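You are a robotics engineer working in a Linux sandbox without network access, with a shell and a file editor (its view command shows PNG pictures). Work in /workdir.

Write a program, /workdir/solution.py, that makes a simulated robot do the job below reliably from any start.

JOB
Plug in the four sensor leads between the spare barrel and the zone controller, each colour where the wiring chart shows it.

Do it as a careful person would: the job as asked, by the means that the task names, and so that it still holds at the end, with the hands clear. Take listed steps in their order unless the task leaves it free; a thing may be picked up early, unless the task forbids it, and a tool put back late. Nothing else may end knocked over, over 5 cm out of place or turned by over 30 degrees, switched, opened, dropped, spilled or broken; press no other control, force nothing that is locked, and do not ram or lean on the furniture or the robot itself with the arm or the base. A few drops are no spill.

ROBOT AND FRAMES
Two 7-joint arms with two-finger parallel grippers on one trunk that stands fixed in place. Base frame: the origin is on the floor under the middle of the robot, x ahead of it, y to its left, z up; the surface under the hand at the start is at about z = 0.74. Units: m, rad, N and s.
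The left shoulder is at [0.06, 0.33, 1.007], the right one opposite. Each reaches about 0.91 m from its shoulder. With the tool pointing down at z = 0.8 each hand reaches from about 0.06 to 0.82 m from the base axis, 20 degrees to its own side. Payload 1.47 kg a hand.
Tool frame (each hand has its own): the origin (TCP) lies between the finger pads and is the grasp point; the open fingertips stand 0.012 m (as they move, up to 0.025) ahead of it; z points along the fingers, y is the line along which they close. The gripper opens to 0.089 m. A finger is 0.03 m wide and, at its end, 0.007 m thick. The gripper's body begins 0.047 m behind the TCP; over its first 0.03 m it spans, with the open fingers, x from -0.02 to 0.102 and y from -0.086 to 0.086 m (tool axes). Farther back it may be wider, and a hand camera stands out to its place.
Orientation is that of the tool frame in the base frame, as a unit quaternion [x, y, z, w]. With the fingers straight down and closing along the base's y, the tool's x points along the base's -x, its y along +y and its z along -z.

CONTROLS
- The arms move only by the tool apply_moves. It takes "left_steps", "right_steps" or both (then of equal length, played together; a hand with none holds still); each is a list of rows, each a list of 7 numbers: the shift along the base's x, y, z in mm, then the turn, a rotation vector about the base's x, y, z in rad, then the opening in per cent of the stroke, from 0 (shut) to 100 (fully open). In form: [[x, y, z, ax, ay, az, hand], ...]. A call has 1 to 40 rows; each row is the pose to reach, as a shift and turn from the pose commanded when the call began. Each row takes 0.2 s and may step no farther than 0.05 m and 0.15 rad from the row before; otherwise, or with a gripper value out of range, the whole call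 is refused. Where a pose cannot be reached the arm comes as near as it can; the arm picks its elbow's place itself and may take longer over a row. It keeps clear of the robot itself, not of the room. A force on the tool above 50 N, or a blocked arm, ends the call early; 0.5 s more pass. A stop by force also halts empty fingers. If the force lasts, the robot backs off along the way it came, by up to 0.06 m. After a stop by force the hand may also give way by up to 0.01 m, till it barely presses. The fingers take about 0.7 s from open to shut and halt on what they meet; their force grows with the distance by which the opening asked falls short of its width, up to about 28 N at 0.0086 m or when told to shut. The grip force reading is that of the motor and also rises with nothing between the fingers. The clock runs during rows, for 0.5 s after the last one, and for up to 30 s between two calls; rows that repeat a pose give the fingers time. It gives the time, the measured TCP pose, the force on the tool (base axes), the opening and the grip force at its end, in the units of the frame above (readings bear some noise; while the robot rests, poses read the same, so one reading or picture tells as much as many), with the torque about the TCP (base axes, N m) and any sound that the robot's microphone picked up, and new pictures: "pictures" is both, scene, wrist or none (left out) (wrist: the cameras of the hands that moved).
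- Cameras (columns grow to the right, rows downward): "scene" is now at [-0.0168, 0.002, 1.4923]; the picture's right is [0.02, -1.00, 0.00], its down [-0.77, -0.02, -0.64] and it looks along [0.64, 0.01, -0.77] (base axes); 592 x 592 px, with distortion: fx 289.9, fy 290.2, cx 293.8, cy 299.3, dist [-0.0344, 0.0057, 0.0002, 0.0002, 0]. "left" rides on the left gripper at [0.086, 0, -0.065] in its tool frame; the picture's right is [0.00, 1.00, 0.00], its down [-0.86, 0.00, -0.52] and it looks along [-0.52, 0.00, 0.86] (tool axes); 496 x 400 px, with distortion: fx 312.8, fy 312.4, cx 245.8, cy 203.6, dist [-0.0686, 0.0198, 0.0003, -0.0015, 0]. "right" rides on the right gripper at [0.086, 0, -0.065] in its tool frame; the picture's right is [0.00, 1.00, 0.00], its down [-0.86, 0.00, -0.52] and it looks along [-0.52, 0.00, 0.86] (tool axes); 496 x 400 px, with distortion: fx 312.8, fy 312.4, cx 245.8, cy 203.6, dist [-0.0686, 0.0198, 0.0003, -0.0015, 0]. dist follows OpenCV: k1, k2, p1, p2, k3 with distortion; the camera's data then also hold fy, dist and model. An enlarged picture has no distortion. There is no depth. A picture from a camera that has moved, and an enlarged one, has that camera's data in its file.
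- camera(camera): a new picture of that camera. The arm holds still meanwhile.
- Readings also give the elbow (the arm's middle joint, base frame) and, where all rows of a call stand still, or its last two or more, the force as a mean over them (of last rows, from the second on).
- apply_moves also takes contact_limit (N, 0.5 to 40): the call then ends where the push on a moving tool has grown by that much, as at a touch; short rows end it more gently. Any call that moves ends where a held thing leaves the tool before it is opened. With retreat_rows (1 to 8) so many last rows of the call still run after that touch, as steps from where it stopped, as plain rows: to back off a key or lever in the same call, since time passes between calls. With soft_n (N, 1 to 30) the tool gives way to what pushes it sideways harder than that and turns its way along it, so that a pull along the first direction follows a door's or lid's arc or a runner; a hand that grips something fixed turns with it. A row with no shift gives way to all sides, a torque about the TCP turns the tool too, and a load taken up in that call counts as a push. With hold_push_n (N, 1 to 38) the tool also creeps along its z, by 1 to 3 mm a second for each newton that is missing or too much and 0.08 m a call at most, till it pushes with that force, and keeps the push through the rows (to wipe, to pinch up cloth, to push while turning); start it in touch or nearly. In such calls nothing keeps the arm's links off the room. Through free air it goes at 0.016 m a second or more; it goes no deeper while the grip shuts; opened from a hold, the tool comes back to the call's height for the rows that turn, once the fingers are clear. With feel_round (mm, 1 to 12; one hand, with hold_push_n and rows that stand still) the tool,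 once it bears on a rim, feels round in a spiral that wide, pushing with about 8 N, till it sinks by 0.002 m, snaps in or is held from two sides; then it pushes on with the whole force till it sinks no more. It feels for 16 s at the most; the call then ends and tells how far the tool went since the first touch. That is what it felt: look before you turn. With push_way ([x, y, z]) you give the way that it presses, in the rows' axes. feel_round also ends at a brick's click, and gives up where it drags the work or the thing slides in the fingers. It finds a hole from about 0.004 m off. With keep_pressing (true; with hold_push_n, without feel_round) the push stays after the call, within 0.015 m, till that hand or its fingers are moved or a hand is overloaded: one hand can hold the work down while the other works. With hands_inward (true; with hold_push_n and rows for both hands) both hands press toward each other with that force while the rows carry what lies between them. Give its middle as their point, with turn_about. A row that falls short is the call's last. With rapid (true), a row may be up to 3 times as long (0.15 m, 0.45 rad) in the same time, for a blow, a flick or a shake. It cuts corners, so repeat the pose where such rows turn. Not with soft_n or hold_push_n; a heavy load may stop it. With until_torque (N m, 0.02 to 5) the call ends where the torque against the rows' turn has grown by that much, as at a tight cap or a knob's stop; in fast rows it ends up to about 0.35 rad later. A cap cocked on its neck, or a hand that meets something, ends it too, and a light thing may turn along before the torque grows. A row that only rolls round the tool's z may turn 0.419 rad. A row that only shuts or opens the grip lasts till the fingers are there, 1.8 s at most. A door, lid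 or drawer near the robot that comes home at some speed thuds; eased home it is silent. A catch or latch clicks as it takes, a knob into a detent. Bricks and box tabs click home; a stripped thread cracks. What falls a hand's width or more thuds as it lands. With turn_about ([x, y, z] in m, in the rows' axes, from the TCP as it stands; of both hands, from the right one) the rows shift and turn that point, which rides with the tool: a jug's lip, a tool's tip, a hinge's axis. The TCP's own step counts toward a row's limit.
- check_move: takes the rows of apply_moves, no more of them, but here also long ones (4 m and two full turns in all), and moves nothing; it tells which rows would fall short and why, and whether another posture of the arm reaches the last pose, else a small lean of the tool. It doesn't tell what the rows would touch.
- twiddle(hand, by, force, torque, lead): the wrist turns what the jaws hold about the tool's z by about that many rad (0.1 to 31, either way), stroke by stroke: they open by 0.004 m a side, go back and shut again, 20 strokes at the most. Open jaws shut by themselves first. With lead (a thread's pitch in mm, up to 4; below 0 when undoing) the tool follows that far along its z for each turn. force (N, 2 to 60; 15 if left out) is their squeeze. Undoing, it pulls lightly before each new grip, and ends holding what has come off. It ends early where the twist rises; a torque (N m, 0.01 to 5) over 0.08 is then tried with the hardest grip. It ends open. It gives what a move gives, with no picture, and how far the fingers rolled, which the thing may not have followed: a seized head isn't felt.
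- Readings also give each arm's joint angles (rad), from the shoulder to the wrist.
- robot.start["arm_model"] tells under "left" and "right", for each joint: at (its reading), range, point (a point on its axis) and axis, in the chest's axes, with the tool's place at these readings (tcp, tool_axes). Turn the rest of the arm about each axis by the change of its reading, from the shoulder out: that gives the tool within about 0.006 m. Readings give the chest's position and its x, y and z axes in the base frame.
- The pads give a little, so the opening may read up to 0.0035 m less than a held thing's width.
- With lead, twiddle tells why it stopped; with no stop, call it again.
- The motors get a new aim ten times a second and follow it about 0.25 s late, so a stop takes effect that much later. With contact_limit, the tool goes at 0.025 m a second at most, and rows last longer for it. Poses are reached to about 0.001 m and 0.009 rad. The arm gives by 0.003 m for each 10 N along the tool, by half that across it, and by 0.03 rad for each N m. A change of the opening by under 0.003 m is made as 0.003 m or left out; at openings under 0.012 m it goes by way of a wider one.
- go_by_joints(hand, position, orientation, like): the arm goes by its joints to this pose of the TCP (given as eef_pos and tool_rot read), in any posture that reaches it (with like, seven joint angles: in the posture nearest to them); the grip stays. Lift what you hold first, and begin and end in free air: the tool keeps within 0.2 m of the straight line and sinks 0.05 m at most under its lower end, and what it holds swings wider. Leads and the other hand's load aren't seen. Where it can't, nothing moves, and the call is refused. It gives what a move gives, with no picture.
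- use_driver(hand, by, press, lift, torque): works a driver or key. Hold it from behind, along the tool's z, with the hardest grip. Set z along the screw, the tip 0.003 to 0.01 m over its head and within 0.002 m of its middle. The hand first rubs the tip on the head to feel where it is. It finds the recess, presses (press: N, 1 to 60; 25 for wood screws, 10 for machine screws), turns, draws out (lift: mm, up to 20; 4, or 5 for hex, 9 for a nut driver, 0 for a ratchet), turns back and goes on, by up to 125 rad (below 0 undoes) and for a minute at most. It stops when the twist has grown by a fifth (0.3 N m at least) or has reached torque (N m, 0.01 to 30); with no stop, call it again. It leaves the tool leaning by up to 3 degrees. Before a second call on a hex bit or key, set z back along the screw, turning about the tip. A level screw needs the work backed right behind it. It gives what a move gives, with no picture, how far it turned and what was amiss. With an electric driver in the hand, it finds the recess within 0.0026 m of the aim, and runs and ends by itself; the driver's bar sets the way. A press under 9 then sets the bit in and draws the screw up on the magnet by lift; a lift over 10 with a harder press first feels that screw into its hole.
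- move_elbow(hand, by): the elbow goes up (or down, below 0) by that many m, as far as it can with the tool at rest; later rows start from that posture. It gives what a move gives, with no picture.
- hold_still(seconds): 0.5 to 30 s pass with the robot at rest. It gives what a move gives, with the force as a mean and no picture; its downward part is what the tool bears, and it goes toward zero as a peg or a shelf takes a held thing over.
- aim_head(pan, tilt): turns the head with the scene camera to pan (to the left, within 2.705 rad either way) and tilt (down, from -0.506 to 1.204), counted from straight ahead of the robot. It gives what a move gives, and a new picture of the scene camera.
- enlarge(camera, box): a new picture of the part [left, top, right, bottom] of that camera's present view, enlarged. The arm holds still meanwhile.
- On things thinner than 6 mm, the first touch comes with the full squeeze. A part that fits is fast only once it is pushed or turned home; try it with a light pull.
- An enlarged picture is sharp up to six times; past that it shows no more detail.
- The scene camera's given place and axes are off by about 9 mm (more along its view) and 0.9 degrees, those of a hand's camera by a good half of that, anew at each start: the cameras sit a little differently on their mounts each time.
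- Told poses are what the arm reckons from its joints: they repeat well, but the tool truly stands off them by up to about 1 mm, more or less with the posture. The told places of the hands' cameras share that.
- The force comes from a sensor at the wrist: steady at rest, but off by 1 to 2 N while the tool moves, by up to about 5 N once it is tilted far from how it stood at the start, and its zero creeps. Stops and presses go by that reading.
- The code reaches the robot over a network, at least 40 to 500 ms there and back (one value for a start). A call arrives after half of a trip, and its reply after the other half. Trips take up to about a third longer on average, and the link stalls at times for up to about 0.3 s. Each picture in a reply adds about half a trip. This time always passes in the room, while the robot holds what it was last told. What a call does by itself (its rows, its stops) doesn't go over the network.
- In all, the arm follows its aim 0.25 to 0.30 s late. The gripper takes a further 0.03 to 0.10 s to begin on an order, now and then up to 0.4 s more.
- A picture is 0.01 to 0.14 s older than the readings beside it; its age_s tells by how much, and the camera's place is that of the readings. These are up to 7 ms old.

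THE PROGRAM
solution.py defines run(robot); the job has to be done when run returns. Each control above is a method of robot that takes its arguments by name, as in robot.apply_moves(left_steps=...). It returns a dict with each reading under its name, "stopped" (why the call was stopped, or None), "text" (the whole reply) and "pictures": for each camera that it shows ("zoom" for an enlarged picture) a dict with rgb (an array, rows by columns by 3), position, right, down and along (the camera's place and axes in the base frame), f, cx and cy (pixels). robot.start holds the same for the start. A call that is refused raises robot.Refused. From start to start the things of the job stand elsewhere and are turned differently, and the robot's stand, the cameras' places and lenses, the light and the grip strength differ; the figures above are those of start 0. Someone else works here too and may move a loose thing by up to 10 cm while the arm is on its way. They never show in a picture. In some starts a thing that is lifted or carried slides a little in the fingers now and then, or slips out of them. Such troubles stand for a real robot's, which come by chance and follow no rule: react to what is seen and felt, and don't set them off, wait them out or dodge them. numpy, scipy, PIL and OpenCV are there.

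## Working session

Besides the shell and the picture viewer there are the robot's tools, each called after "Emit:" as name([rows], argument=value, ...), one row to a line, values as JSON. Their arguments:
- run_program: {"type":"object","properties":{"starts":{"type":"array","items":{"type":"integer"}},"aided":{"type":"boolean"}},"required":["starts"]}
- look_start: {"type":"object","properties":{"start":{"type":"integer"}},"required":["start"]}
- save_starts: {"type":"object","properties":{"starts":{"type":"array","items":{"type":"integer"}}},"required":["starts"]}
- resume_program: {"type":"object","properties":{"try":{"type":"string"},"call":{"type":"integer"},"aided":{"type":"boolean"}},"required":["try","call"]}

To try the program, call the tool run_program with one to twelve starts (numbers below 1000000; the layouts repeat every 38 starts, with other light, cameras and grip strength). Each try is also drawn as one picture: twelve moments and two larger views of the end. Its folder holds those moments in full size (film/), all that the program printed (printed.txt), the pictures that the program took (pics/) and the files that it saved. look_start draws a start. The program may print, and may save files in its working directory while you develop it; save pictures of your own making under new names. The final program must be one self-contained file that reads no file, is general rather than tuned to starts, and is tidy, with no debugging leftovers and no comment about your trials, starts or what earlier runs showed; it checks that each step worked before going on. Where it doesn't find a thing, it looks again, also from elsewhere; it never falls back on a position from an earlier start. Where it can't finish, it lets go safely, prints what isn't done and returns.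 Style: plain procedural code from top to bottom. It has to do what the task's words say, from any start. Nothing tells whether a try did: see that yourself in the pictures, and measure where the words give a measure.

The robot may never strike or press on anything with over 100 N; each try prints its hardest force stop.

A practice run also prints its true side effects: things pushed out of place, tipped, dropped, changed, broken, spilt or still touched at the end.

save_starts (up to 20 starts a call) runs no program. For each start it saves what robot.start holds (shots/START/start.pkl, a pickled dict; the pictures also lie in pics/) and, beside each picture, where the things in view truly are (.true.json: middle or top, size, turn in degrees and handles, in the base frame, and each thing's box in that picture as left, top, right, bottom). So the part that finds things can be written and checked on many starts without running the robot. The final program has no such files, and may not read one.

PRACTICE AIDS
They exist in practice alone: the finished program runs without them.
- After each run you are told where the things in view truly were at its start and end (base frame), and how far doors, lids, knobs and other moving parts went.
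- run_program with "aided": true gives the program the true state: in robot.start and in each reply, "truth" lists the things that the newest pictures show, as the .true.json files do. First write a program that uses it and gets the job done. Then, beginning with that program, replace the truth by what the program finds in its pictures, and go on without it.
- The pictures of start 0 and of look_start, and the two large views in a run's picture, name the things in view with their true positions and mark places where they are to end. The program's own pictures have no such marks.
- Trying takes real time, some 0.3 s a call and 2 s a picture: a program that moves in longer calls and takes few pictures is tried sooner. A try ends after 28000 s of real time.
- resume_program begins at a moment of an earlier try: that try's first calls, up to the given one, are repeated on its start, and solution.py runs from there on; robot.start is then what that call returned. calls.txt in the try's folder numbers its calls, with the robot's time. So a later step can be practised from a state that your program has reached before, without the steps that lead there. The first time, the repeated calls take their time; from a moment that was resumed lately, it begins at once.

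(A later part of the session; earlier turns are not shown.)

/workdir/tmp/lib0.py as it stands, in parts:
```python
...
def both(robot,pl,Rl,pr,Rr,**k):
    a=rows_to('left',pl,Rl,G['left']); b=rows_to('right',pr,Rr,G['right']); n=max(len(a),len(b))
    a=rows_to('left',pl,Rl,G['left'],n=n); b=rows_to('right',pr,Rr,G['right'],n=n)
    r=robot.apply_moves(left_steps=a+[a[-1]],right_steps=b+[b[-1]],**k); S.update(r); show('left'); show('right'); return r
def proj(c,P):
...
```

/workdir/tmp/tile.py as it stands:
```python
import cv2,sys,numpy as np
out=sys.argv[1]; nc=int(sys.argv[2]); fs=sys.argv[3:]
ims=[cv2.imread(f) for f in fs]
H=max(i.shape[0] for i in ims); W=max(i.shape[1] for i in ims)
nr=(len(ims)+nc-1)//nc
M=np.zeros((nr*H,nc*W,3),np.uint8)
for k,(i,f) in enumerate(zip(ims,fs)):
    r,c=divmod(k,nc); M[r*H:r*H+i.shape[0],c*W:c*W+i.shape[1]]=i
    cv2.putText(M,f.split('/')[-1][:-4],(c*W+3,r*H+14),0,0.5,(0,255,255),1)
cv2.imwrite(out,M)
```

Emit:
run_program(starts=[0,1,2,3,4,5,6,7,8,9,10,11], aided=true)

```text
start 0: the program ran to its end; ended at 12 s after 10 calls; force stops 0; side effects: none; picture: runs/008_start0/film.png
truly, at the start (base frame, m): red sensor lead middle [0.45, 0.225, 0.743]; red sensor plug middle [0.425, 0.077, 0.746], turned 120.0 degrees; red sensor plug middle [0.469, 0.076, 0.746], turned 176.0 degrees; yellow sensor lead middle [0.432, -0.174, 0.743]; yellow sensor plug middle [0.428, -0.025, 0.746], turned 169.0 degrees; yellow sensor plug middle [0.472, -0.03, 0.746], turned 168.0 degrees; green sensor lead middle [0.64, 0.283, 0.743]; green sensor plug middle [0.595, 0.148, 0.746], turned 117.0 degrees; green sensor plug middle [0.635, 0.131, 0.746], turned 68.0 degrees; white sensor lead middle [0.569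, -0.123, 0.743]; white sensor plug middle [0.512, 0.015, 0.746], turned -177.0 degrees; white sensor plug middle [0.555, 0.026, 0.746], turned 30.0 degrees
truly, at the end (base frame, m): red sensor lead middle [0.45, 0.225, 0.743]; red sensor plug middle [0.425, 0.077, 0.746], turned 120.0 degrees; red sensor plug middle [0.469, 0.076, 0.746], turned 176.0 degrees; yellow sensor lead middle [0.432, -0.174, 0.743]; yellow sensor plug middle [0.428, -0.025, 0.746], turned 169.0 degrees; yellow sensor plug middle [0.472, -0.03, 0.746], turned 168.0 degrees; green sensor lead middle [0.64, 0.283, 0.743]; green sensor plug middle [0.595, 0.148, 0.746], turned 117.0 degrees; green sensor plug middle [0.635, 0.131, 0.746], turned 68.0 degrees; white sensor lead middle [0.569, -0.123, 0.743]; white sensor plug middle [0.512, 0.015, 0.746], turned -177.0 degrees; white sensor plug middle [0.555, 0.026, 0.746], turned 30.0 degrees; red scrap tray middle [0.475, -0.432, 0.755], turned -90.0 degrees
 t 3.1 left [0.2997, 0.4601, 1.0495] [0.1 0.  0. ] F [-0.1, 0.0, 0.1] T [0.0, -0.02, 0.0] o 0.0888 0.2 
 t 3.1 right [0.2995, -0.4599, 1.0491] [0. 0. 0.] F [-0.1, 0.1, 0.0] T [-0.01, -0.02, 0.0] o 0.0888 0.0 
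 t 8.9 left [0.2903, 0.1504, 0.9003] [0.  0.  0.1] F [0.1, 0.1, 0.2] T [-0.02, 0.02, 0.0] o 0.0888 0.2 
 t 8.9 right [0.2899, -0.1698, 0.9007] [ 0.   0.  -0.1] F [-0.1, 0.1, 0.2] T [-0.01, -0.02, 0.01] o 0.0888 0.1 
 t 11.6 left [0.3105, 0.1501, 0.89] [0.  0.1 0.1] F [0.0, 0.1, 0.1] T [-0.01, 0.0, 0.0] o 0.0269 0.1 
 t 11.6 right [0.3112, -0.17, 0.8901] [-0.1  0.2 -0.1] F [-0.3, 0.0, 0.1] T [-0.01, -0.04, 0.0] o 0.0269 0.1

start 1: the program ran to its end; ended at 10 s after 10 calls; force stops 0; side effects: none; picture: runs/008_start1/film.png
truly, at the start (base frame, m): red sensor lead middle [0.293, 0.146, 0.736]; red sensor plug middle [0.32, -0.002, 0.746], turned -159.0 degrees; red sensor plug middle [0.361, 0.014, 0.746], turned -159.0 degrees; yellow sensor lead middle [0.367, -0.304, 0.743]; yellow sensor plug middle [0.342, -0.157, 0.746], turned 178.0 degrees; yellow sensor plug middle [0.385, -0.156, 0.746], turned 177.0 degrees; green sensor lead middle [0.422, 0.209, 0.743]; green sensor plug middle [0.454, 0.063, 0.746], turned -171.0 degrees; green sensor plug middle [0.495, 0.079, 0.746], turned 42.0 degrees; white sensor lead middle [0.577, -0.333, 0.743]; white sensor plug middle [0.553, -0.198, 0.746], turned -166.0 degrees; white sensor plug middle [0.594, -0.181, 0.746], turned 29.0 degrees; red scrap tray middle [0.425, -0.482, 0.755], turned -90.0 degrees
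truly, at the end (base frame, m): red sensor lead middle [0.293, 0.146, 0.736]; red sensor plug middle [0.32, -0.002, 0.746], turned -159.0 degrees; red sensor plug middle [0.361, 0.014, 0.746], turned -159.0 degrees; yellow sensor lead middle [0.367, -0.304, 0.743]; yellow sensor plug middle [0.342, -0.157, 0.746], turned 178.0 degrees; yellow sensor plug middle [0.385, -0.156, 0.746], turned 177.0 degrees; green sensor lead middle [0.422, 0.209, 0.743]; green sensor plug middle [0.454, 0.063, 0.746], turned -171.0 degrees; green sensor plug middle [0.495, 0.079, 0.746], turned 42.0 degrees; white sensor lead middle [0.577, -0.333, 0.743]; white sensor plug middle [0.553, -0.198, 0.746], turned -166.0 degrees; white sensor plug middle [0.594, -0.181, 0.746], turned 29.0 degrees; red scrap tray middle [0.425, -0.482, 0.755], turned -90.0 degrees
 t 2.9 left [0.3, 0.4603, 1.0497] [-0.1  0.1 -0.1] F [0.0, 0.0, 0.1] T [0.01, 0.0, 0.0] o 0.0888 0.1 
 t 2.9 right [0.2994, -0.4597, 1.0502] [0. 0. 0.] F [0.1, 0.2, -0.2] T [-0.05, 0.01, 0.0] o 0.0888 0.1 
 t 8.0 left [0.29, 0.1494, 0.9] [ 0.1 -0.2  0.1] F [0.0, 0.1, 0.1] T [-0.01, 0.0, 0.0] o 0.0888 0.1 
 t 8.0 right [0.2898, -0.1703, 0.8996] [ 0.   0.  -0.3] F [-0.3, 0.0, 0.0] T [-0.02, -0.03, 0.01] o 0.0888 0.0 
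 t 10.3 left [0.3103, 0.1511, 0.8898] [ 0.1 -0.2  0.1] F [0.1, 0.0, 0.0] T [0.0, 0.01, 0.0] o 0.0268 0.1 
 t 10.3 right [0.3112, -0.1705, 0.8903] [-0.1  0.1  0.3] F [-0.3, 0.3, 0.3] T [-0.07, -0.04, 0.01] o 0.0268 0.0

start 2: the program ran to its end; ended at 12 s after 10 calls; force stops 0; side effects: none; picture: runs/008_start2/film.png
truly, at the start (base frame, m): red sensor lead middle [0.465, 0.255, 0.744]; red sensor plug middle [0.381, 0.132, 0.746], turned 156.0 degrees; red sensor plug middle [0.421, 0.112, 0.746], turned 148.0 degrees; yellow sensor lead middle [0.413, -0.303, 0.743]; yellow sensor plug middle [0.375, -0.158, 0.746], turned -177.0 degrees; yellow sensor plug middle [0.419, -0.154, 0.746], turned -178.0 degrees; green sensor lead middle [0.463, 0.161, 0.743]; green sensor plug middle [0.439, 0.011, 0.746], turned 166.0 degrees; green sensor plug middle [0.483, 0.016, 0.746], turned 3.0 degrees; white sensor lead middle [0.513, -0.319, 0.743]; white sensor plug middle [0.492, -0.198, 0.746], turned -153.0 degrees; white sensor plug middle [0.528, -0.173, 0.746], turned 49.0 degrees; red scrap tray middle [0.425, -0.482, 0.755], turned -90.0 degrees
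truly, at the end (base frame, m): red sensor lead middle [0.465, 0.255, 0.744]; red sensor plug middle [0.381, 0.132, 0.746], turned 156.0 degrees; red sensor plug middle [0.421, 0.112, 0.746], turned 148.0 degrees; yellow sensor lead middle [0.413, -0.303, 0.743]; yellow sensor plug middle [0.375, -0.158, 0.746], turned -177.0 degrees; yellow sensor plug middle [0.419, -0.154, 0.746], turned -178.0 degrees; green sensor lead middle [0.463, 0.161, 0.743]; green sensor plug middle [0.439, 0.011, 0.746], turned 166.0 degrees; green sensor plug middle [0.483, 0.016, 0.746], turned 3.0 degrees; white sensor lead middle [0.513, -0.319, 0.743]; white sensor plug middle [0.492, -0.198, 0.746], turned -153.0 degrees; white sensor plug middle [0.528, -0.173, 0.746], turned 49.0 degrees; red scrap tray middle [0.425, -0.482, 0.755], turned -90.0 degrees
 t 3.1 left [0.2998, 0.4598, 1.0501] [-0.1  0.1 -0.1] F [0.0, -0.3, 0.1] T [0.04, -0.02, 0.0] o 0.0888 0.1 
 t 3.1 right [0.3001, -0.4602, 1.0497] [-0.1  0.   0.1] F [0.1, -0.1, 0.0] T [0.01, 0.02, -0.01] o 0.0888 0.1 
 t 8.8 left [0.2903, 0.1506, 0.8998] [-0.  -0.1  0.1] F [-0.3, 0.0, 0.1] T [-0.01, -0.05, -0.01] o 0.0888 0.1 
 t 8.8 right [0.2896, -0.1703, 0.9003] [-0.1  0.1 -0.1] F [0.1, 0.2, 0.0] T [-0.02, 0.01, 0.0] o 0.0888 0.0 
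 t 11.4 left [0.3104, 0.1497, 0.8902] [-0.  -0.1  0.1] F [-0.1, -0.1, 0.1] T [-0.01, -0.02, 0.0] o 0.0267 0.1 
 t 11.4 right [0.3104, -0.17, 0.8897] [ 0.5  0.1 -0.1] F [0.1, 0.0, -0.1] T [-0.02, 0.02, 0.01] o 0.0267 0.0

start 3: the program ran to its end; ended at 14 s after 10 calls; force stops 0; side effects: none; picture: runs/008_start3/film.png
truly, at the start (base frame, m): red sensor lead middle [0.355, 0.337, 0.743]; red sensor plug middle [0.382, 0.19, 0.746], turned 140.0 degrees; red sensor plug middle [0.423, 0.204, 0.746], turned -164.0 degrees; yellow sensor lead middle [0.306, -0.208, 0.741]; yellow sensor plug middle [0.367, -0.072, 0.746], turned -32.0 degrees; yellow sensor plug middle [0.404, -0.095, 0.746], turned -32.0 degrees; green sensor lead middle [0.57, 0.304, 0.743]; green sensor plug middle [0.511, 0.167, 0.746], turned 153.0 degrees; green sensor plug middle [0.553, 0.156, 0.746], turned 7.0 degrees; white sensor lead middle [0.532, -0.186, 0.743]; white sensor plug middle [0.498, -0.041, 0.746], turned 174.0 degrees; white sensor plug middle [0.542, -0.038, 0.746], turned 21.0 degrees; red scrap tray middle [0.425, -0.382, 0.755], turned -90.0 degrees
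truly, at the end (base frame, m): red sensor lead middle [0.355, 0.337, 0.743]; red sensor plug middle [0.382, 0.19, 0.746], turned 140.0 degrees; red sensor plug middle [0.423, 0.204, 0.746], turned -164.0 degrees; yellow sensor lead middle [0.306, -0.208, 0.741]; yellow sensor plug middle [0.367, -0.072, 0.746], turned -32.0 degrees; yellow sensor plug middle [0.404, -0.095, 0.746], turned -32.0 degrees; green sensor lead middle [0.57, 0.304, 0.743]; green sensor plug middle [0.511, 0.167, 0.746], turned 153.0 degrees; green sensor plug middle [0.553, 0.156, 0.746], turned 7.0 degrees; white sensor lead middle [0.532, -0.186, 0.743]; white sensor plug middle [0.498, -0.041, 0.746], turned 174.0 degrees; white sensor plug middle [0.542, -0.038, 0.746], turned 21.0 degrees; red scrap tray middle [0.425, -0.382, 0.755], turned -90.0 degrees; brass die middle [0.46, -0.567, 0.848], turned -90.0 degrees; knurled die nut middle [0.46, -0.567, 0.811], turned -90.0 degrees
 t 3.2 left [0.2996, 0.4603, 1.0501] [0. 0. 0.] F [0.2, 0.2, 0.0] T [-0.03, 0.02, -0.01] o 0.0888 0.0 
 t 3.2 right [0.2995, -0.4605, 1.0502] [0.  0.  0.1] F [0.0, 0.1, 0.0] T [-0.01, 0.0, 0.0] o 0.0888 0.2 
 t 10.2 left [0.2896, 0.15, 0.8998] [0.  0.  0.2] F [0.1, -0.1, 0.2] T [0.0, 0.01, 0.0] o 0.0888 0.1 
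 t 10.2 right [0.2906, -0.1691, 0.8992] [-0.   0.1 -0.1] F [0.0, -0.1, 0.3] T [0.0, 0.0, 0.0] o 0.0888 0.1 
 t 13.0 left [0.3112, 0.1503, 0.89] [0.  0.1 0.1] F [0.0, 0.1, -0.1] T [-0.01, -0.01, 0.01] o 0.0267 0.0 
 t 13.0 right [0.3108, -0.1707, 0.891] [-0.   0.1 -0.1] F [0.0, 0.3, -0.2] T [-0.04, 0.0, 0.0] o 0.0267 0.1

start 4: the program ran to its end; ended at 13 s after 10 calls; force stops 0; side effects: none; picture: runs/008_start4/film.png
truly, at the start (base frame, m): red sensor lead middle [0.507, 0.225, 0.744]; red sensor plug middle [0.424, 0.099, 0.746], turned -21.0 degrees; red sensor plug middle [0.465, 0.083, 0.747], turned -171.0 degrees; yellow sensor lead middle [0.456, -0.248, 0.743]; yellow sensor plug middle [0.386, -0.116, 0.746], turned -164.0 degrees; yellow sensor plug middle [0.428, -0.101, 0.746], turned -165.0 degrees; green sensor lead middle [0.5, 0.216, 0.744]; green sensor plug middle [0.566, 0.082, 0.746], turned -146.0 degrees; green sensor plug middle [0.602, 0.107, 0.746], turned -146.0 degrees; white sensor lead middle [0.573, -0.213, 0.743]; white sensor plug middle [0.525, -0.072, 0.746], turned 180.0 degrees; white sensor plug middle [0.568, -0.064, 0.746], turned 27.0 degrees
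truly, at the end (base frame, m): red sensor lead middle [0.507, 0.225, 0.744]; red sensor plug middle [0.424, 0.099, 0.746], turned -21.0 degrees; red sensor plug middle [0.465, 0.083, 0.747], turned -171.0 degrees; yellow sensor lead middle [0.456, -0.248, 0.743]; yellow sensor plug middle [0.386, -0.116, 0.746], turned -164.0 degrees; yellow sensor plug middle [0.428, -0.101, 0.746], turned -165.0 degrees; green sensor lead middle [0.5, 0.216, 0.744]; green sensor plug middle [0.566, 0.082, 0.746], turned -146.0 degrees; green sensor plug middle [0.602, 0.107, 0.746], turned -146.0 degrees; white sensor lead middle [0.573, -0.213, 0.743]; white sensor plug middle [0.525, -0.072, 0.746], turned 180.0 degrees; white sensor plug middle [0.568, -0.064, 0.746], turned 27.0 degrees; red scrap tray middle [0.475, -0.431, 0.755], turned -90.0 degrees
 t 2.7 left [0.3, 0.4605, 1.0499] [-0.2 -0.1 -0.1] F [0.1, -0.1, 0.0] T [0.01, 0.0, 0.0] o 0.0887 0.0 
 t 2.7 right [0.2997, -0.4596, 1.0499] [ 0.   0.  -0.1] F [0.2, 0.2, 0.3] T [-0.03, 0.03, 0.0] o 0.0887 0.1 
 t 9.5 left [0.2892, 0.1497, 0.8997] [0.3 0.1 0.2] F [0.0, 0.2, 0.3] T [-0.02, -0.01, 0.0] o 0.0887 0.1 
 t 9.5 right [0.2902, -0.1706, 0.8994] [ 0.1  0.  -0.2] F [-0.1, -0.1, 0.3] T [0.03, 0.0, 0.01] o 0.0887 0.0 
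 t 12.6 left [0.3111, 0.1505, 0.8902] [-0.2  0.1  0.1] F [0.2, 0.0, 0.0] T [0.0, 0.02, 0.0] o 0.0267 0.0 
 t 12.6 right [0.3099, -0.1701, 0.8908] [-0.2  0.1  0.2] F [-0.1, 0.1, -0.1] T [-0.02, -0.02, 0.0] o 0.0267 0.1

start 5: the program ran to its end; ended at 9 s after 10 calls; force stops 0; side effects: none; picture: runs/008_start5/film.png
truly, at the start (base frame, m): red sensor lead middle [0.371, 0.204, 0.743]; red sensor plug middle [0.378, 0.055, 0.746], turned 151.0 degrees; red sensor plug middle [0.421, 0.063, 0.746], turned -172.0 degrees; yellow sensor lead middle [0.381, -0.192, 0.743]; yellow sensor plug middle [0.392, -0.043, 0.746], turned 164.0 degrees; yellow sensor plug middle [0.435, -0.052, 0.746], turned 163.0 degrees; green sensor lead middle [0.601, 0.259, 0.743]; green sensor plug middle [0.534, 0.125, 0.746], turned 150.0 degrees; green sensor plug middle [0.576, 0.112, 0.746], turned 4.0 degrees; white sensor lead middle [0.578, -0.175, 0.743]; white sensor plug middle [0.609, -0.029, 0.746], turned 149.0 degrees; white sensor plug middle [0.65, -0.044, 0.746], turned -4.0 degrees
truly, at the end (base frame, m): red sensor lead middle [0.371, 0.204, 0.743]; red sensor plug middle [0.378, 0.055, 0.746], turned 151.0 degrees; red sensor plug middle [0.421, 0.063, 0.746], turned -172.0 degrees; yellow sensor lead middle [0.381, -0.192, 0.743]; yellow sensor plug middle [0.392, -0.043, 0.746], turned 164.0 degrees; yellow sensor plug middle [0.435, -0.052, 0.746], turned 163.0 degrees; green sensor lead middle [0.601, 0.259, 0.743]; green sensor plug middle [0.534, 0.125, 0.746], turned 150.0 degrees; green sensor plug middle [0.576, 0.112, 0.746], turned 4.0 degrees; white sensor lead middle [0.578, -0.175, 0.743]; white sensor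 plug middle [0.609, -0.029, 0.746], turned 149.0 degrees; white sensor plug middle [0.65, -0.044, 0.746], turned -4.0 degrees; red scrap tray middle [0.475, -0.431, 0.755], turned -90.0 degrees
 t 2.6 left [0.2999, 0.4598, 1.0498] [-0.1 -0.  -0.1] F [-0.1, -0.3, -0.1] T [0.03, -0.02, 0.0] o 0.0888 0.0 
 t 2.6 right [0.2994, -0.4602, 1.0496] [-0.1  0.   0. ] F [0.3, 0.1, -0.1] T [-0.01, 0.04, 0.0] o 0.0888 0.1 
 t 7.0 left [0.29, 0.1499, 0.8997] [0.  0.  0.1] F [0.0, -0.4, 0.1] T [0.04, -0.01, 0.01] o 0.0888 0.0 
 t 7.0 right [0.2905, -0.17, 0.9002] [ 0.   0.  -0.1] F [0.0, -0.4, 0.0] T [0.05, -0.01, 0.0] o 0.0888 0.1 
 t 8.8 left [0.3102, 0.1505, 0.8905] [-0.1 -0.1  0. ] F [-0.1, -0.5, -0.1] T [0.09, -0.02, 0.0] o 0.0266 0.1 
 t 8.8 right [0.3107, -0.1702, 0.8899] [-0.   0.1 -0.1] F [-0.2, -0.1, 0.0] T [0.01, -0.03, 0.0] o 0.0266 0.1

start 6: the program ran to its end; ended at 14 s after 10 calls; force stops 0; side effects: none; picture: runs/008_start6/film.png
truly, at the start (base frame, m): red sensor lead middle [0.398, 0.398, 0.743]; red sensor plug middle [0.344, 0.259, 0.746], turned 19.0 degrees; red sensor plug middle [0.372, 0.253, 0.746], turned 168.0 degrees; yellow sensor lead middle [0.351, -0.173, 0.743]; yellow sensor plug middle [0.336, -0.032, 0.746], turned -178.0 degrees; yellow sensor plug middle [0.38, -0.028, 0.746], turned -178.0 degrees; green sensor lead middle [0.464, 0.298, 0.743]; green sensor plug middle [0.481, 0.151, 0.746], turned 28.0 degrees; green sensor plug middle [0.524, 0.16, 0.746], turned 67.0 degrees; white sensor lead middle [0.337, -0.03, 0.743]; white sensor plug middle [0.399, 0.106, 0.746], turned 122.0 degrees; white sensor plug middle [0.436, 0.082, 0.746], turned 1.0 degrees
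truly, at the end (base frame, m): red sensor lead middle [0.398, 0.398, 0.743]; red sensor plug middle [0.344, 0.259, 0.746], turned 19.0 degrees; red sensor plug middle [0.372, 0.253, 0.746], turned 168.0 degrees; yellow sensor lead middle [0.351, -0.173, 0.743]; yellow sensor plug middle [0.336, -0.032, 0.746], turned -178.0 degrees; yellow sensor plug middle [0.38, -0.028, 0.746], turned -178.0 degrees; green sensor lead middle [0.464, 0.298, 0.743]; green sensor plug middle [0.481, 0.151, 0.746], turned 28.0 degrees; green sensor plug middle [0.524, 0.16, 0.746], turned 67.0 degrees; white sensor lead middle [0.337, -0.03, 0.743]; white sensor plug middle [0.399, 0.106, 0.746], turned 122.0 degrees; white sensor plug middle [0.436, 0.082, 0.746], turned 1.0 degrees; red scrap tray middle [0.375, -0.332, 0.755], turned -90.0 degrees; brass die middle [0.41, -0.517, 0.848], turned -90.0 degrees; knurled die nut middle [0.41, -0.517, 0.811], turned -90.0 degrees
 t 3.4 left [0.2996, 0.4601, 1.0499] [0. 0. 0.] F [0.5, -0.2, 0.3] T [0.03, 0.08, 0.0] o 0.0887 0.1 
 t 3.4 right [0.3001, -0.4599, 1.0498] [0. 0. 0.] F [0.0, 0.4, 0.0] T [-0.05, -0.01, 0.0] o 0.0887 0.0 
 t 10.3 left [0.2898, 0.1503, 0.8997] [0.  0.  0.1] F [0.3, 0.2, 0.0] T [-0.03, 0.04, 0.0] o 0.0887 0.0 
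 t 10.3 right [0.2894, -0.1701, 0.9] [-0.1 -0.  -0.1] F [0.1, 0.0, 0.0] T [0.01, 0.0, 0.0] o 0.0887 0.1 
 t 13.0 left [0.311, 0.1507, 0.8906] [0.  0.1 0. ] F [0.2, 0.2, 0.5] T [-0.04, 0.03, 0.0] o 0.0267 0.1 
 t 13.0 right [0.3107, -0.1703, 0.89] [-0.   0.1 -0.1] F [0.1, 0.2, -0.1] T [-0.03, 0.02, 0.01] o 0.0267 0.0

start 7: the program ran to its end; ended at 13 s after 10 calls; force stops 0; side effects: none; picture: runs/008_start7/film.png
truly, at the start (base frame, m): red sensor lead middle [0.252, 0.191, 0.743]; red sensor plug middle [0.262, 0.042, 0.746], turned 133.0 degrees; red sensor plug middle [0.305, 0.051, 0.746], turned -170.0 degrees; yellow sensor lead middle [0.322, -0.219, 0.744]; yellow sensor plug middle [0.271, -0.079, 0.746], turned -172.0 degrees; yellow sensor plug middle [0.313, -0.071, 0.746], turned -172.0 degrees; green sensor lead middle [0.503, 0.027, 0.743]; green sensor plug middle [0.454, -0.1, 0.746], turned 59.0 degrees; green sensor plug middle [0.49, -0.125, 0.746], turned 115.0 degrees; white sensor lead middle [0.337, -0.308, 0.743]; white sensor plug middle [0.355, -0.164, 0.747], turned -178.0 degrees; white sensor plug middle [0.399, -0.169, 0.746], turned -9.0 degrees; red scrap tray middle [0.325, -0.532, 0.755], turned -90.0 degrees; empty spool middle [0.798, -0.368, 0.963], turned 93.0 degrees
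truly, at the end (base frame, m): red sensor lead middle [0.252, 0.191, 0.743]; red sensor plug middle [0.262, 0.042, 0.746], turned 133.0 degrees; red sensor plug middle [0.305, 0.051, 0.746], turned -170.0 degrees; yellow sensor lead middle [0.322, -0.219, 0.744]; yellow sensor plug middle [0.271, -0.079, 0.746], turned -172.0 degrees; yellow sensor plug middle [0.313, -0.071, 0.746], turned -172.0 degrees; green sensor lead middle [0.503, 0.027, 0.743]; green sensor plug middle [0.454, -0.1, 0.746], turned 59.0 degrees; green sensor plug middle [0.49, -0.125, 0.746], turned 115.0 degrees; white sensor lead middle [0.337, -0.308, 0.743]; white sensor plug middle [0.355, -0.164, 0.747], turned -178.0 degrees; white sensor plug middle [0.399, -0.169, 0.746], turned -9.0 degrees; red scrap tray middle [0.325, -0.532, 0.755], turned -90.0 degrees; red tape gun middle [0.389, 0.562, 0.769], turned 5.0 degrees
 t 3.3 left [0.2994, 0.4604, 1.0492] [-0.1  0.   0. ] F [-0.1, 0.0, 0.2] T [-0.01, -0.02, 0.0] o 0.0888 0.0 
 t 3.3 right [0.3002, -0.4602, 1.0499] [-0.2 -0.1  0. ] F [0.0, 0.1, -0.1] T [-0.03, 0.0, 0.0] o 0.0888 0.1 
 t 10.2 left [0.29, 0.1498, 0.8998] [-0.1  0.   0.2] F [0.0, 0.0, 0.2] T [-0.02, 0.0, 0.0] o 0.0888 0.0 
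 t 10.2 right [0.29, -0.1696, 0.9] [0.3 0.1 0.1] F [0.1, -0.1, 0.1] T [0.02, 0.0, 0.01] o 0.0888 0.1 
 t 12.9 left [0.3106, 0.1499, 0.8904] [ 0.2  0.2 -0.1] F [-0.2, 0.1, 0.0] T [-0.02, -0.02, 0.01] o 0.0268 0.1 
 t 12.9 right [0.3105, -0.1704, 0.8897] [-0.  -0.2  0.1] F [0.1, 0.1, 0.0] T [-0.01, 0.01, 0.0] o 0.0268 0.1

start 8: the program ran to its end; ended at 11 s after 10 calls; force stops 0; side effects: none; picture: runs/008_start8/film.png
truly, at the start (base frame, m): red sensor lead middle [0.318, 0.309, 0.744]; red sensor plug middle [0.32, 0.159, 0.746], turned -171.0 degrees; red sensor plug middle [0.364, 0.168, 0.746], turned -165.0 degrees; yellow sensor lead middle [0.347, -0.171, 0.744]; yellow sensor plug middle [0.286, -0.032, 0.746], turned 16.0 degrees; yellow sensor plug middle [0.329, -0.026, 0.746], turned 16.0 degrees; green sensor lead middle [0.39, 0.301, 0.743]; green sensor plug middle [0.455, 0.166, 0.746], turned 37.0 degrees; green sensor plug middle [0.491, 0.191, 0.746], turned 115.0 degrees; white sensor lead middle [0.416, -0.111, 0.744]; white sensor plug middle [0.42, 0.037, 0.746], turned 172.0 degrees; white sensor plug middle [0.464, 0.031, 0.746], turned 167.0 degrees
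truly, at the end (base frame, m): red sensor lead middle [0.318, 0.309, 0.744]; red sensor plug middle [0.32, 0.159, 0.746], turned -171.0 degrees; red sensor plug middle [0.364, 0.168, 0.746], turned -165.0 degrees; yellow sensor lead middle [0.347, -0.171, 0.744]; yellow sensor plug middle [0.286, -0.032, 0.746], turned 16.0 degrees; yellow sensor plug middle [0.329, -0.026, 0.746], turned 16.0 degrees; green sensor lead middle [0.39, 0.301, 0.743]; green sensor plug middle [0.455, 0.166, 0.746], turned 37.0 degrees; green sensor plug middle [0.491, 0.191, 0.746], turned 115.0 degrees; white sensor lead middle [0.416, -0.111, 0.744]; white sensor plug middle [0.42, 0.037, 0.746], turned 172.0 degrees; white sensor plug middle [0.464, 0.031, 0.746], turned 167.0 degrees; red scrap tray middle [0.375, -0.382, 0.755], turned -90.0 degrees; brass die middle [0.41, -0.567, 0.848], turned -90.0 degrees; knurled die nut middle [0.41, -0.567, 0.811], turned -90.0 degrees
 t 3.3 left [0.2998, 0.4605, 1.0502] [ 0.1  0.  -0.1] F [0.0, -0.1, 0.1] T [0.01, 0.01, 0.01] o 0.0888 0.2 
 t 3.3 right [0.2996, -0.4601, 1.0496] [0.  0.  0.1] F [0.1, 0.0, 0.0] T [-0.01, 0.01, 0.01] o 0.0888 0.1 
 t 8.7 left [0.2897, 0.1494, 0.8997] [0.1 0.  0. ] F [-0.2, 0.1, 0.1] T [-0.02, -0.03, -0.01] o 0.0888 0.1 
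 t 8.7 right [0.2902, -0.1697, 0.9001] [ 0.   0.  -0.1] F [-0.1, -0.1, 0.0] T [0.01, -0.03, 0.01] o 0.0888 0.1 
 t 11.1 left [0.3108, 0.1509, 0.8903] [-0.3  0.2  0.1] F [-0.1, 0.0, 0.1] T [0.0, -0.02, 0.0] o 0.0266 0.1 
 t 11.1 right [0.3103, -0.1704, 0.8903] [-0.1  0.1 -0.1] F [0.0, 0.0, -0.1] T [0.0, -0.01, 0.01] o 0.0266 0.1

start 9: the program ran to its end; ended at 8 s after 10 calls; force stops 0; side effects: none; picture: runs/008_start9/film.png
truly, at the start (base frame, m): red sensor lead middle [0.369, 0.202, 0.743]; red sensor plug middle [0.364, 0.052, 0.746], turned 128.0 degrees; red sensor plug middle [0.408, 0.057, 0.746], turned -176.0 degrees; yellow sensor lead middle [0.371, -0.179, 0.743]; yellow sensor plug middle [0.341, -0.034, 0.746], turned 180.0 degrees; yellow sensor plug middle [0.385, -0.031, 0.746], turned 179.0 degrees; green sensor lead middle [0.512, 0.255, 0.743]; green sensor plug middle [0.518, 0.106, 0.746], turned 179.0 degrees; green sensor plug middle [0.562, 0.114, 0.746], turned 32.0 degrees; white sensor lead middle [0.561, -0.132, 0.743]; white sensor plug middle [0.572, 0.013, 0.746], turned 158.0 degrees; white sensor plug middle [0.594, 0.014, 0.746], turned 62.0 degrees
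truly, at the end (base frame, m): red sensor lead middle [0.369, 0.202, 0.743]; red sensor plug middle [0.364, 0.052, 0.746], turned 128.0 degrees; red sensor plug middle [0.408, 0.057, 0.746], turned -176.0 degrees; yellow sensor lead middle [0.371, -0.179, 0.743]; yellow sensor plug middle [0.341, -0.034, 0.746], turned 180.0 degrees; yellow sensor plug middle [0.385, -0.031, 0.746], turned 179.0 degrees; green sensor lead middle [0.512, 0.255, 0.743]; green sensor plug middle [0.518, 0.106, 0.746], turned 179.0 degrees; green sensor plug middle [0.562, 0.114, 0.746], turned 32.0 degrees; white sensor lead middle [0.561, -0.132, 0.743]; white sensor plug middle [0.572, 0.013, 0.746], turned 158.0 degrees; white sensor plug middle [0.594, 0.014, 0.746], turned 62.0 degrees; red scrap tray middle [0.425, -0.432, 0.755], turned -90.0 degrees
 t 2.6 left [0.2999, 0.4604, 1.0497] [ 0.   0.  -0.1] F [0.1, -0.1, 0.0] T [0.02, 0.01, 0.02] o 0.0887 0.1 
 t 2.6 right [0.2994, -0.4599, 1.0494] [0.  0.  0.1] F [0.2, 0.2, 0.1] T [-0.03, 0.02, -0.01] o 0.0887 0.1 
 t 7.0 left [0.2897, 0.1499, 0.8998] [0.  0.  0.1] F [0.0, 0.2, 0.1] T [-0.03, 0.0, 0.0] o 0.0887 0.0 
 t 7.0 right [0.2906, -0.17, 0.8999] [-0.1  0.1 -0.1] F [0.2, 0.0, -0.1] T [0.01, 0.02, 0.0] o 0.0887 0.0 
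 t 8.3 left [0.3104, 0.1501, 0.8905] [0.  0.1 0. ] F [-0.1, 0.2, -0.2] T [-0.04, -0.02, 0.0] o 0.0267 0.1 
 t 8.3 right [0.3102, -0.1699, 0.8907] [0.  0.1 0. ] F [0.0, -0.2, 0.0] T [0.02, 0.0, 0.01] o 0.0267 0.0

start 10: the program ran to its end; ended at 11 s after 10 calls; force stops 0; side effects: none; picture: runs/008_start10/film.png
truly, at the start (base frame, m): red sensor lead middle [0.349, 0.196, 0.74]; red sensor plug middle [0.368, 0.048, 0.746], turned -163.0 degrees; red sensor plug middle [0.41, 0.061, 0.746], turned -163.0 degrees; yellow sensor lead middle [0.409, -0.195, 0.743]; yellow sensor plug middle [0.391, -0.047, 0.746], turned 175.0 degrees; yellow sensor plug middle [0.435, -0.048, 0.746], turned 174.0 degrees; green sensor lead middle [0.588, 0.221, 0.743]; green sensor plug middle [0.491, 0.107, 0.746], turned 136.0 degrees; green sensor plug middle [0.529, 0.084, 0.746], turned -10.0 degrees; white sensor lead middle [0.614, -0.262, 0.743]; white sensor plug middle [0.567, -0.128, 0.746], turned -164.0 degrees; white sensor plug middle [0.607, -0.11, 0.746], turned 34.0 degrees; red scrap tray middle [0.475, -0.432, 0.755], turned -90.0 degrees
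truly, at the end (base frame, m): red sensor lead middle [0.349, 0.196, 0.74]; red sensor plug middle [0.368, 0.048, 0.746], turned -163.0 degrees; red sensor plug middle [0.41, 0.061, 0.746], turned -163.0 degrees; yellow sensor lead middle [0.409, -0.195, 0.743]; yellow sensor plug middle [0.391, -0.047, 0.746], turned 175.0 degrees; yellow sensor plug middle [0.435, -0.048, 0.746], turned 174.0 degrees; green sensor lead middle [0.588, 0.221, 0.743]; green sensor plug middle [0.491, 0.107, 0.746], turned 136.0 degrees; green sensor plug middle [0.529, 0.084, 0.746], turned -10.0 degrees; white sensor lead middle [0.614, -0.262, 0.743]; white sensor plug middle [0.567, -0.128, 0.746], turned -164.0 degrees; white sensor plug middle [0.607, -0.11, 0.746], turned 34.0 degrees; red scrap tray middle [0.475, -0.432, 0.755], turned -90.0 degrees
 t 2.9 left [0.2996, 0.4603, 1.0498] [ 0.   0.  -0.1] F [-0.1, 0.0, 0.1] T [-0.01, -0.02, 0.0] o 0.0888 0.1 
 t 2.9 right [0.2998, -0.4599, 1.05] [-0.1  0.   0. ] F [0.1, 0.4, 0.3] T [-0.06, 0.0, 0.01] o 0.0888 0.0 
 t 8.5 left [0.2901, 0.1501, 0.8997] [0.  0.1 0.1] F [0.0, 0.0, 0.0] T [0.01, 0.01, 0.0] o 0.0888 0.0 
 t 8.5 right [0.2901, -0.1703, 0.8996] [-0.1 -0.  -0.1] F [-0.2, 0.0, 0.1] T [0.0, -0.04, 0.0] o 0.0888 0.0 
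 t 11.1 left [0.3108, 0.1502, 0.8903] [0. 0. 0.] F [-0.2, 0.0, -0.1] T [-0.01, -0.02, 0.01] o 0.0268 0.0 
 t 11.1 right [0.3104, -0.1704, 0.8904] [0.5 0.1 0. ] F [0.0, 0.1, 0.0] T [-0.02, -0.01, 0.01] o 0.0268 0.0

start 11: the program ran to its end; ended at 10 s after 10 calls; force stops 0; side effects: none; picture: runs/008_start11/film.png
truly, at the start (base frame, m): red sensor lead middle [0.312, 0.24, 0.743]; red sensor plug middle [0.303, 0.091, 0.746], turned 126.0 degrees; red sensor plug middle [0.347, 0.095, 0.746], turned -178.0 degrees; yellow sensor lead middle [0.377, -0.267, 0.743]; yellow sensor plug middle [0.283, -0.151, 0.746], turned -153.0 degrees; yellow sensor plug middle [0.321, -0.129, 0.746], turned -154.0 degrees; green sensor lead middle [0.496, 0.169, 0.743]; green sensor plug middle [0.401, 0.054, 0.746], turned 136.0 degrees; green sensor plug middle [0.438, 0.032, 0.746], turned -10.0 degrees; white sensor lead middle [0.534, -0.143, 0.743]; white sensor plug middle [0.506, -0.02, 0.746], turned -151.0 degrees; white sensor plug middle [0.541, 0.006, 0.746], turned 47.0 degrees
truly, at the end (base frame, m): red sensor lead middle [0.312, 0.24, 0.743]; red sensor plug middle [0.303, 0.091, 0.746], turned 126.0 degrees; red sensor plug middle [0.347, 0.095, 0.746], turned -178.0 degrees; yellow sensor lead middle [0.377, -0.267, 0.743]; yellow sensor plug middle [0.283, -0.151, 0.746], turned -153.0 degrees; yellow sensor plug middle [0.321, -0.129, 0.746], turned -154.0 degrees; green sensor lead middle [0.496, 0.169, 0.743]; green sensor plug middle [0.401, 0.054, 0.746], turned 136.0 degrees; green sensor plug middle [0.438, 0.032, 0.746], turned -10.0 degrees; white sensor lead middle [0.534, -0.143, 0.743]; white sensor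 plug middle [0.506, -0.02, 0.746], turned -151.0 degrees; white sensor plug middle [0.541, 0.006, 0.746], turned 47.0 degrees; red scrap tray middle [0.375, -0.481, 0.755], turned -90.0 degrees
 t 3.0 left [0.2998, 0.4601, 1.049] [ 0.1  0.  -0.1] F [0.6, -0.5, 0.1] T [0.08, 0.08, 0.0] o 0.0889 0.1 
 t 3.0 right [0.2998, -0.4601, 1.0497] [0. 0. 0.] F [0.0, 0.0, 0.0] T [0.0, 0.0, 0.0] o 0.0889 0.1 
 t 7.9 left [0.2894, 0.1495, 0.9007] [0.1 0.  0. ] F [0.0, -0.2, -0.1] T [0.03, -0.02, 0.0] o 0.0889 0.0 
 t 7.9 right [0.29, -0.1701, 0.9002] [ 0.   0.  -0.1] F [0.1, 0.0, 0.1] T [0.02, 0.02, 0.0] o 0.0889 0.0 
 t 10.0 left [0.3105, 0.1509, 0.8903] [-0.3  0.1  0.2] F [0.0, -0.4, 0.0] T [0.06, -0.01, -0.01] o 0.0266 0.1 
 t 10.0 right [0.3104, -0.1699, 0.8898] [ 0.1  0.1 -0.1] F [0.0, 0.1, 0.0] T [-0.01, 0.01, 0.01] o 0.0266 0.0
```

```bash
cd /workdir; ls runs; d=$(ls -d runs/* | tail -1); ls $d/pics | grep png; cd $d/pics;  python3 /workdir/tmp/tile.py /workdir/tmp/a.png 3 $(ls *.png | tail -11 | head -9)
```

```text
002_start1
004_start0
005_start0
006_start0
007_start0
008_start0
008_start1
008_start10
008_start11
008_start2
008_start3
008_start4
008_start5
008_start6
008_start7
008_start8
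008_start9
000_left.png
000_right.png
000_scene.png
002_scene.png
003_zoom.png
004_zoom.png
005_zoom.png
006_zoom.png
007_left.png
007_right.png
008_zoom.png
009_zoom.png
010_left.png
010_right.png
```

View /workdir/tmp/a.png

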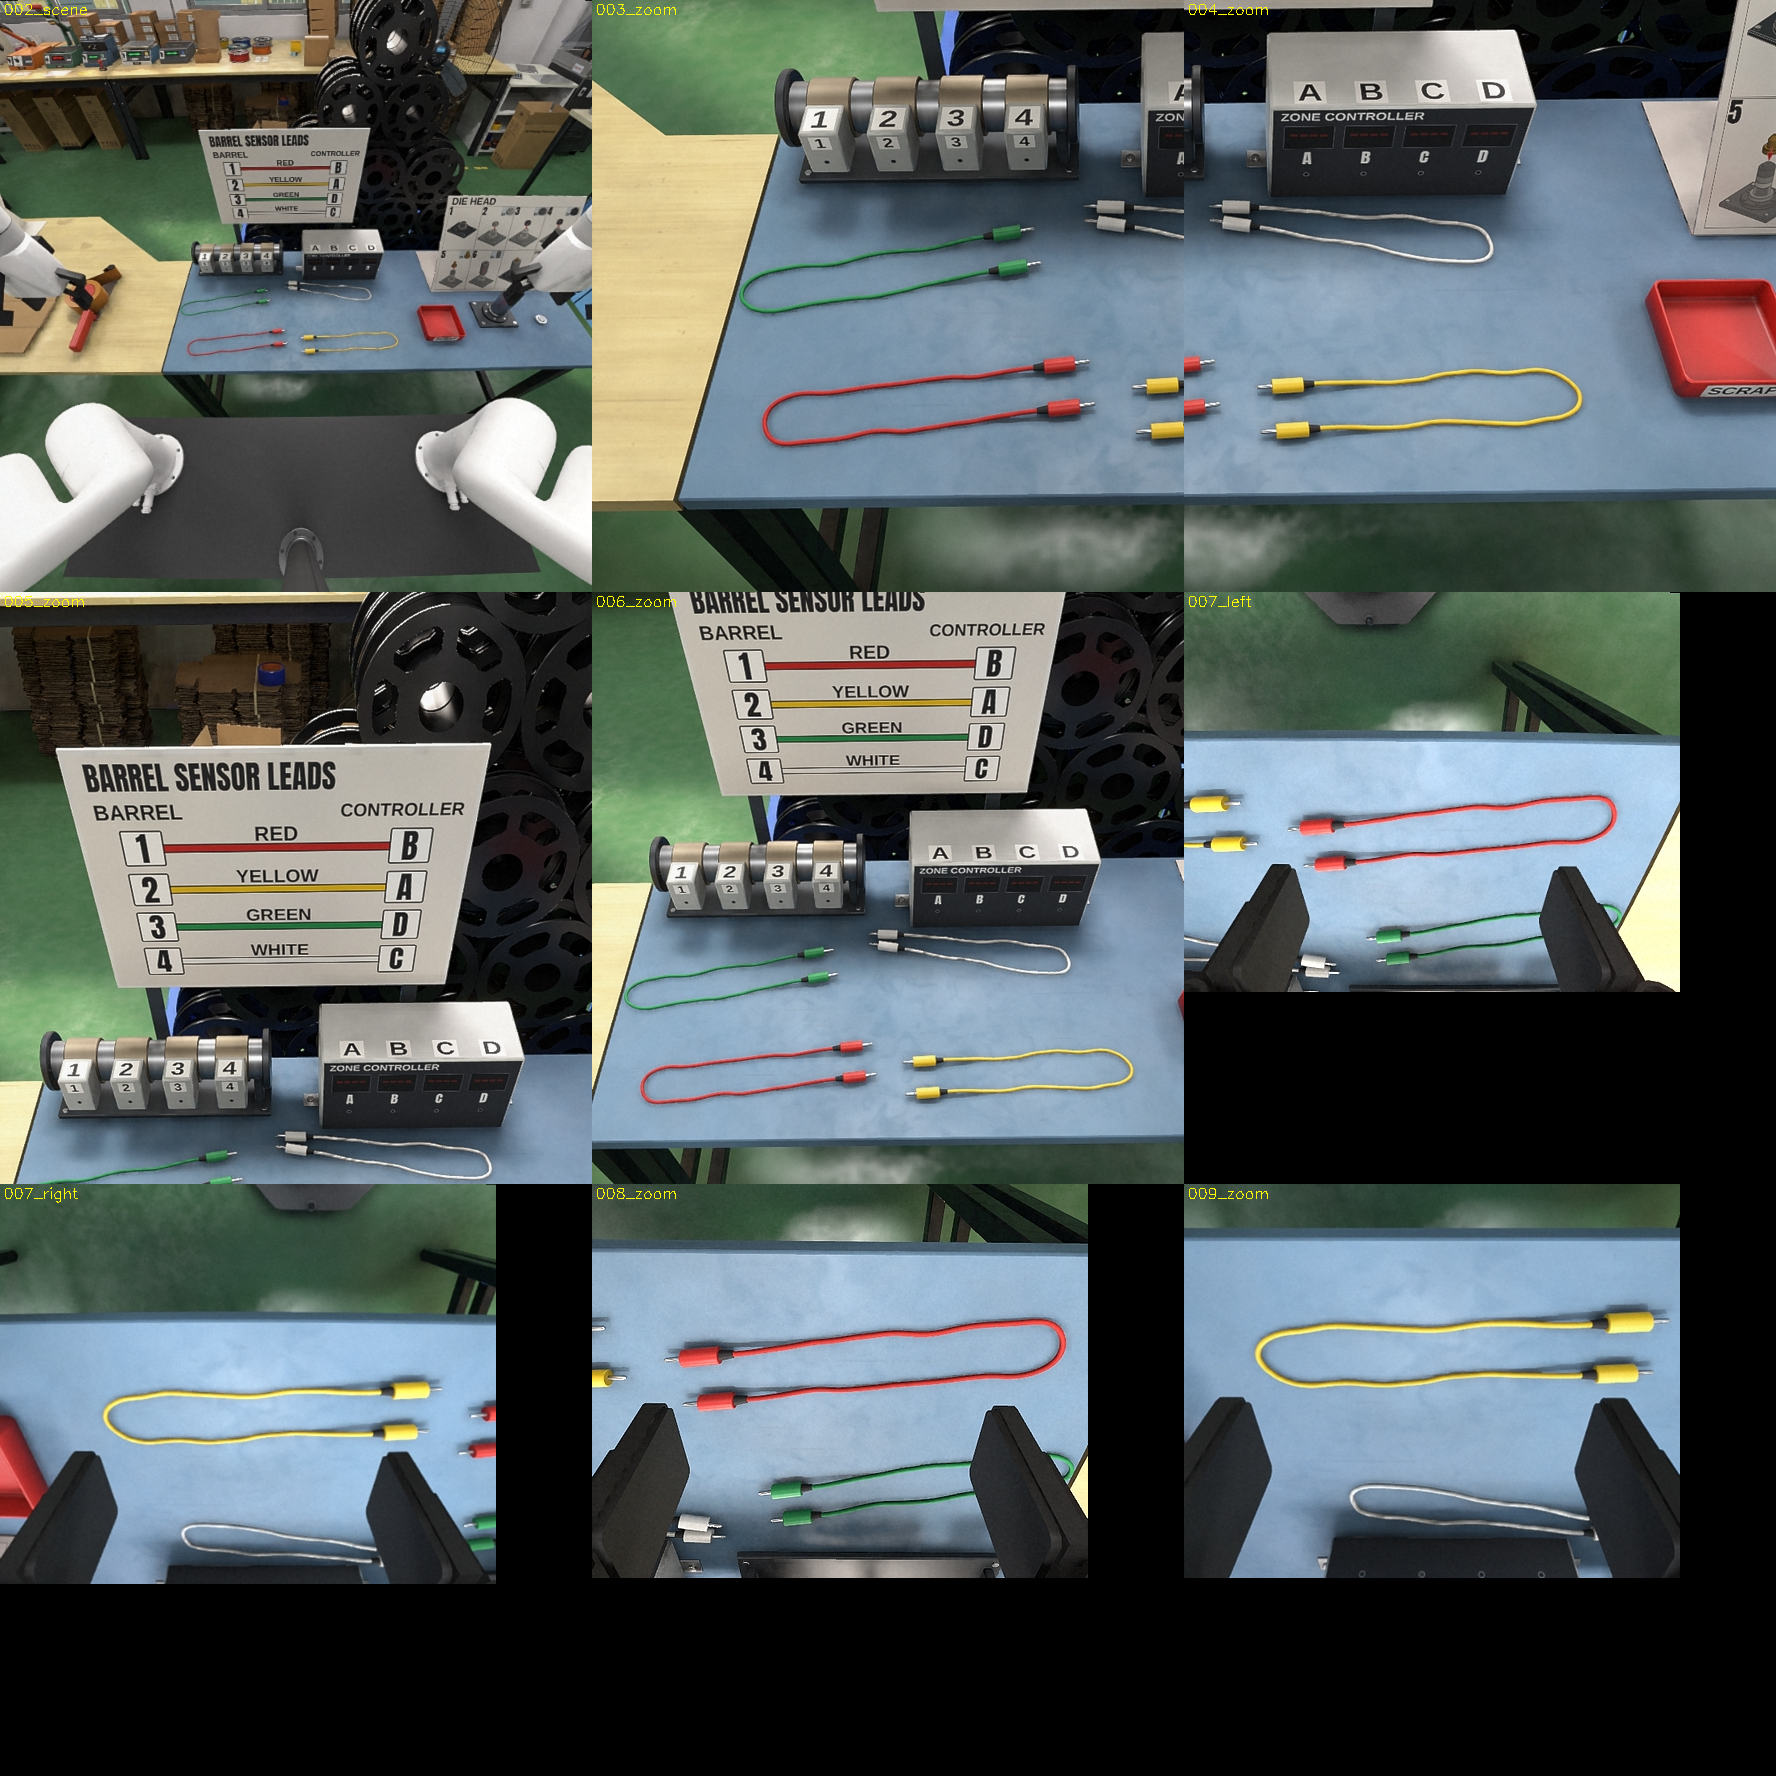

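```bash
cd /workdir; sed -i "s/S.update(r); show('left'); show('right'); return r/S.update(r); return r/" solution.py tmp/lib0.py
```

```text
(no output)
```

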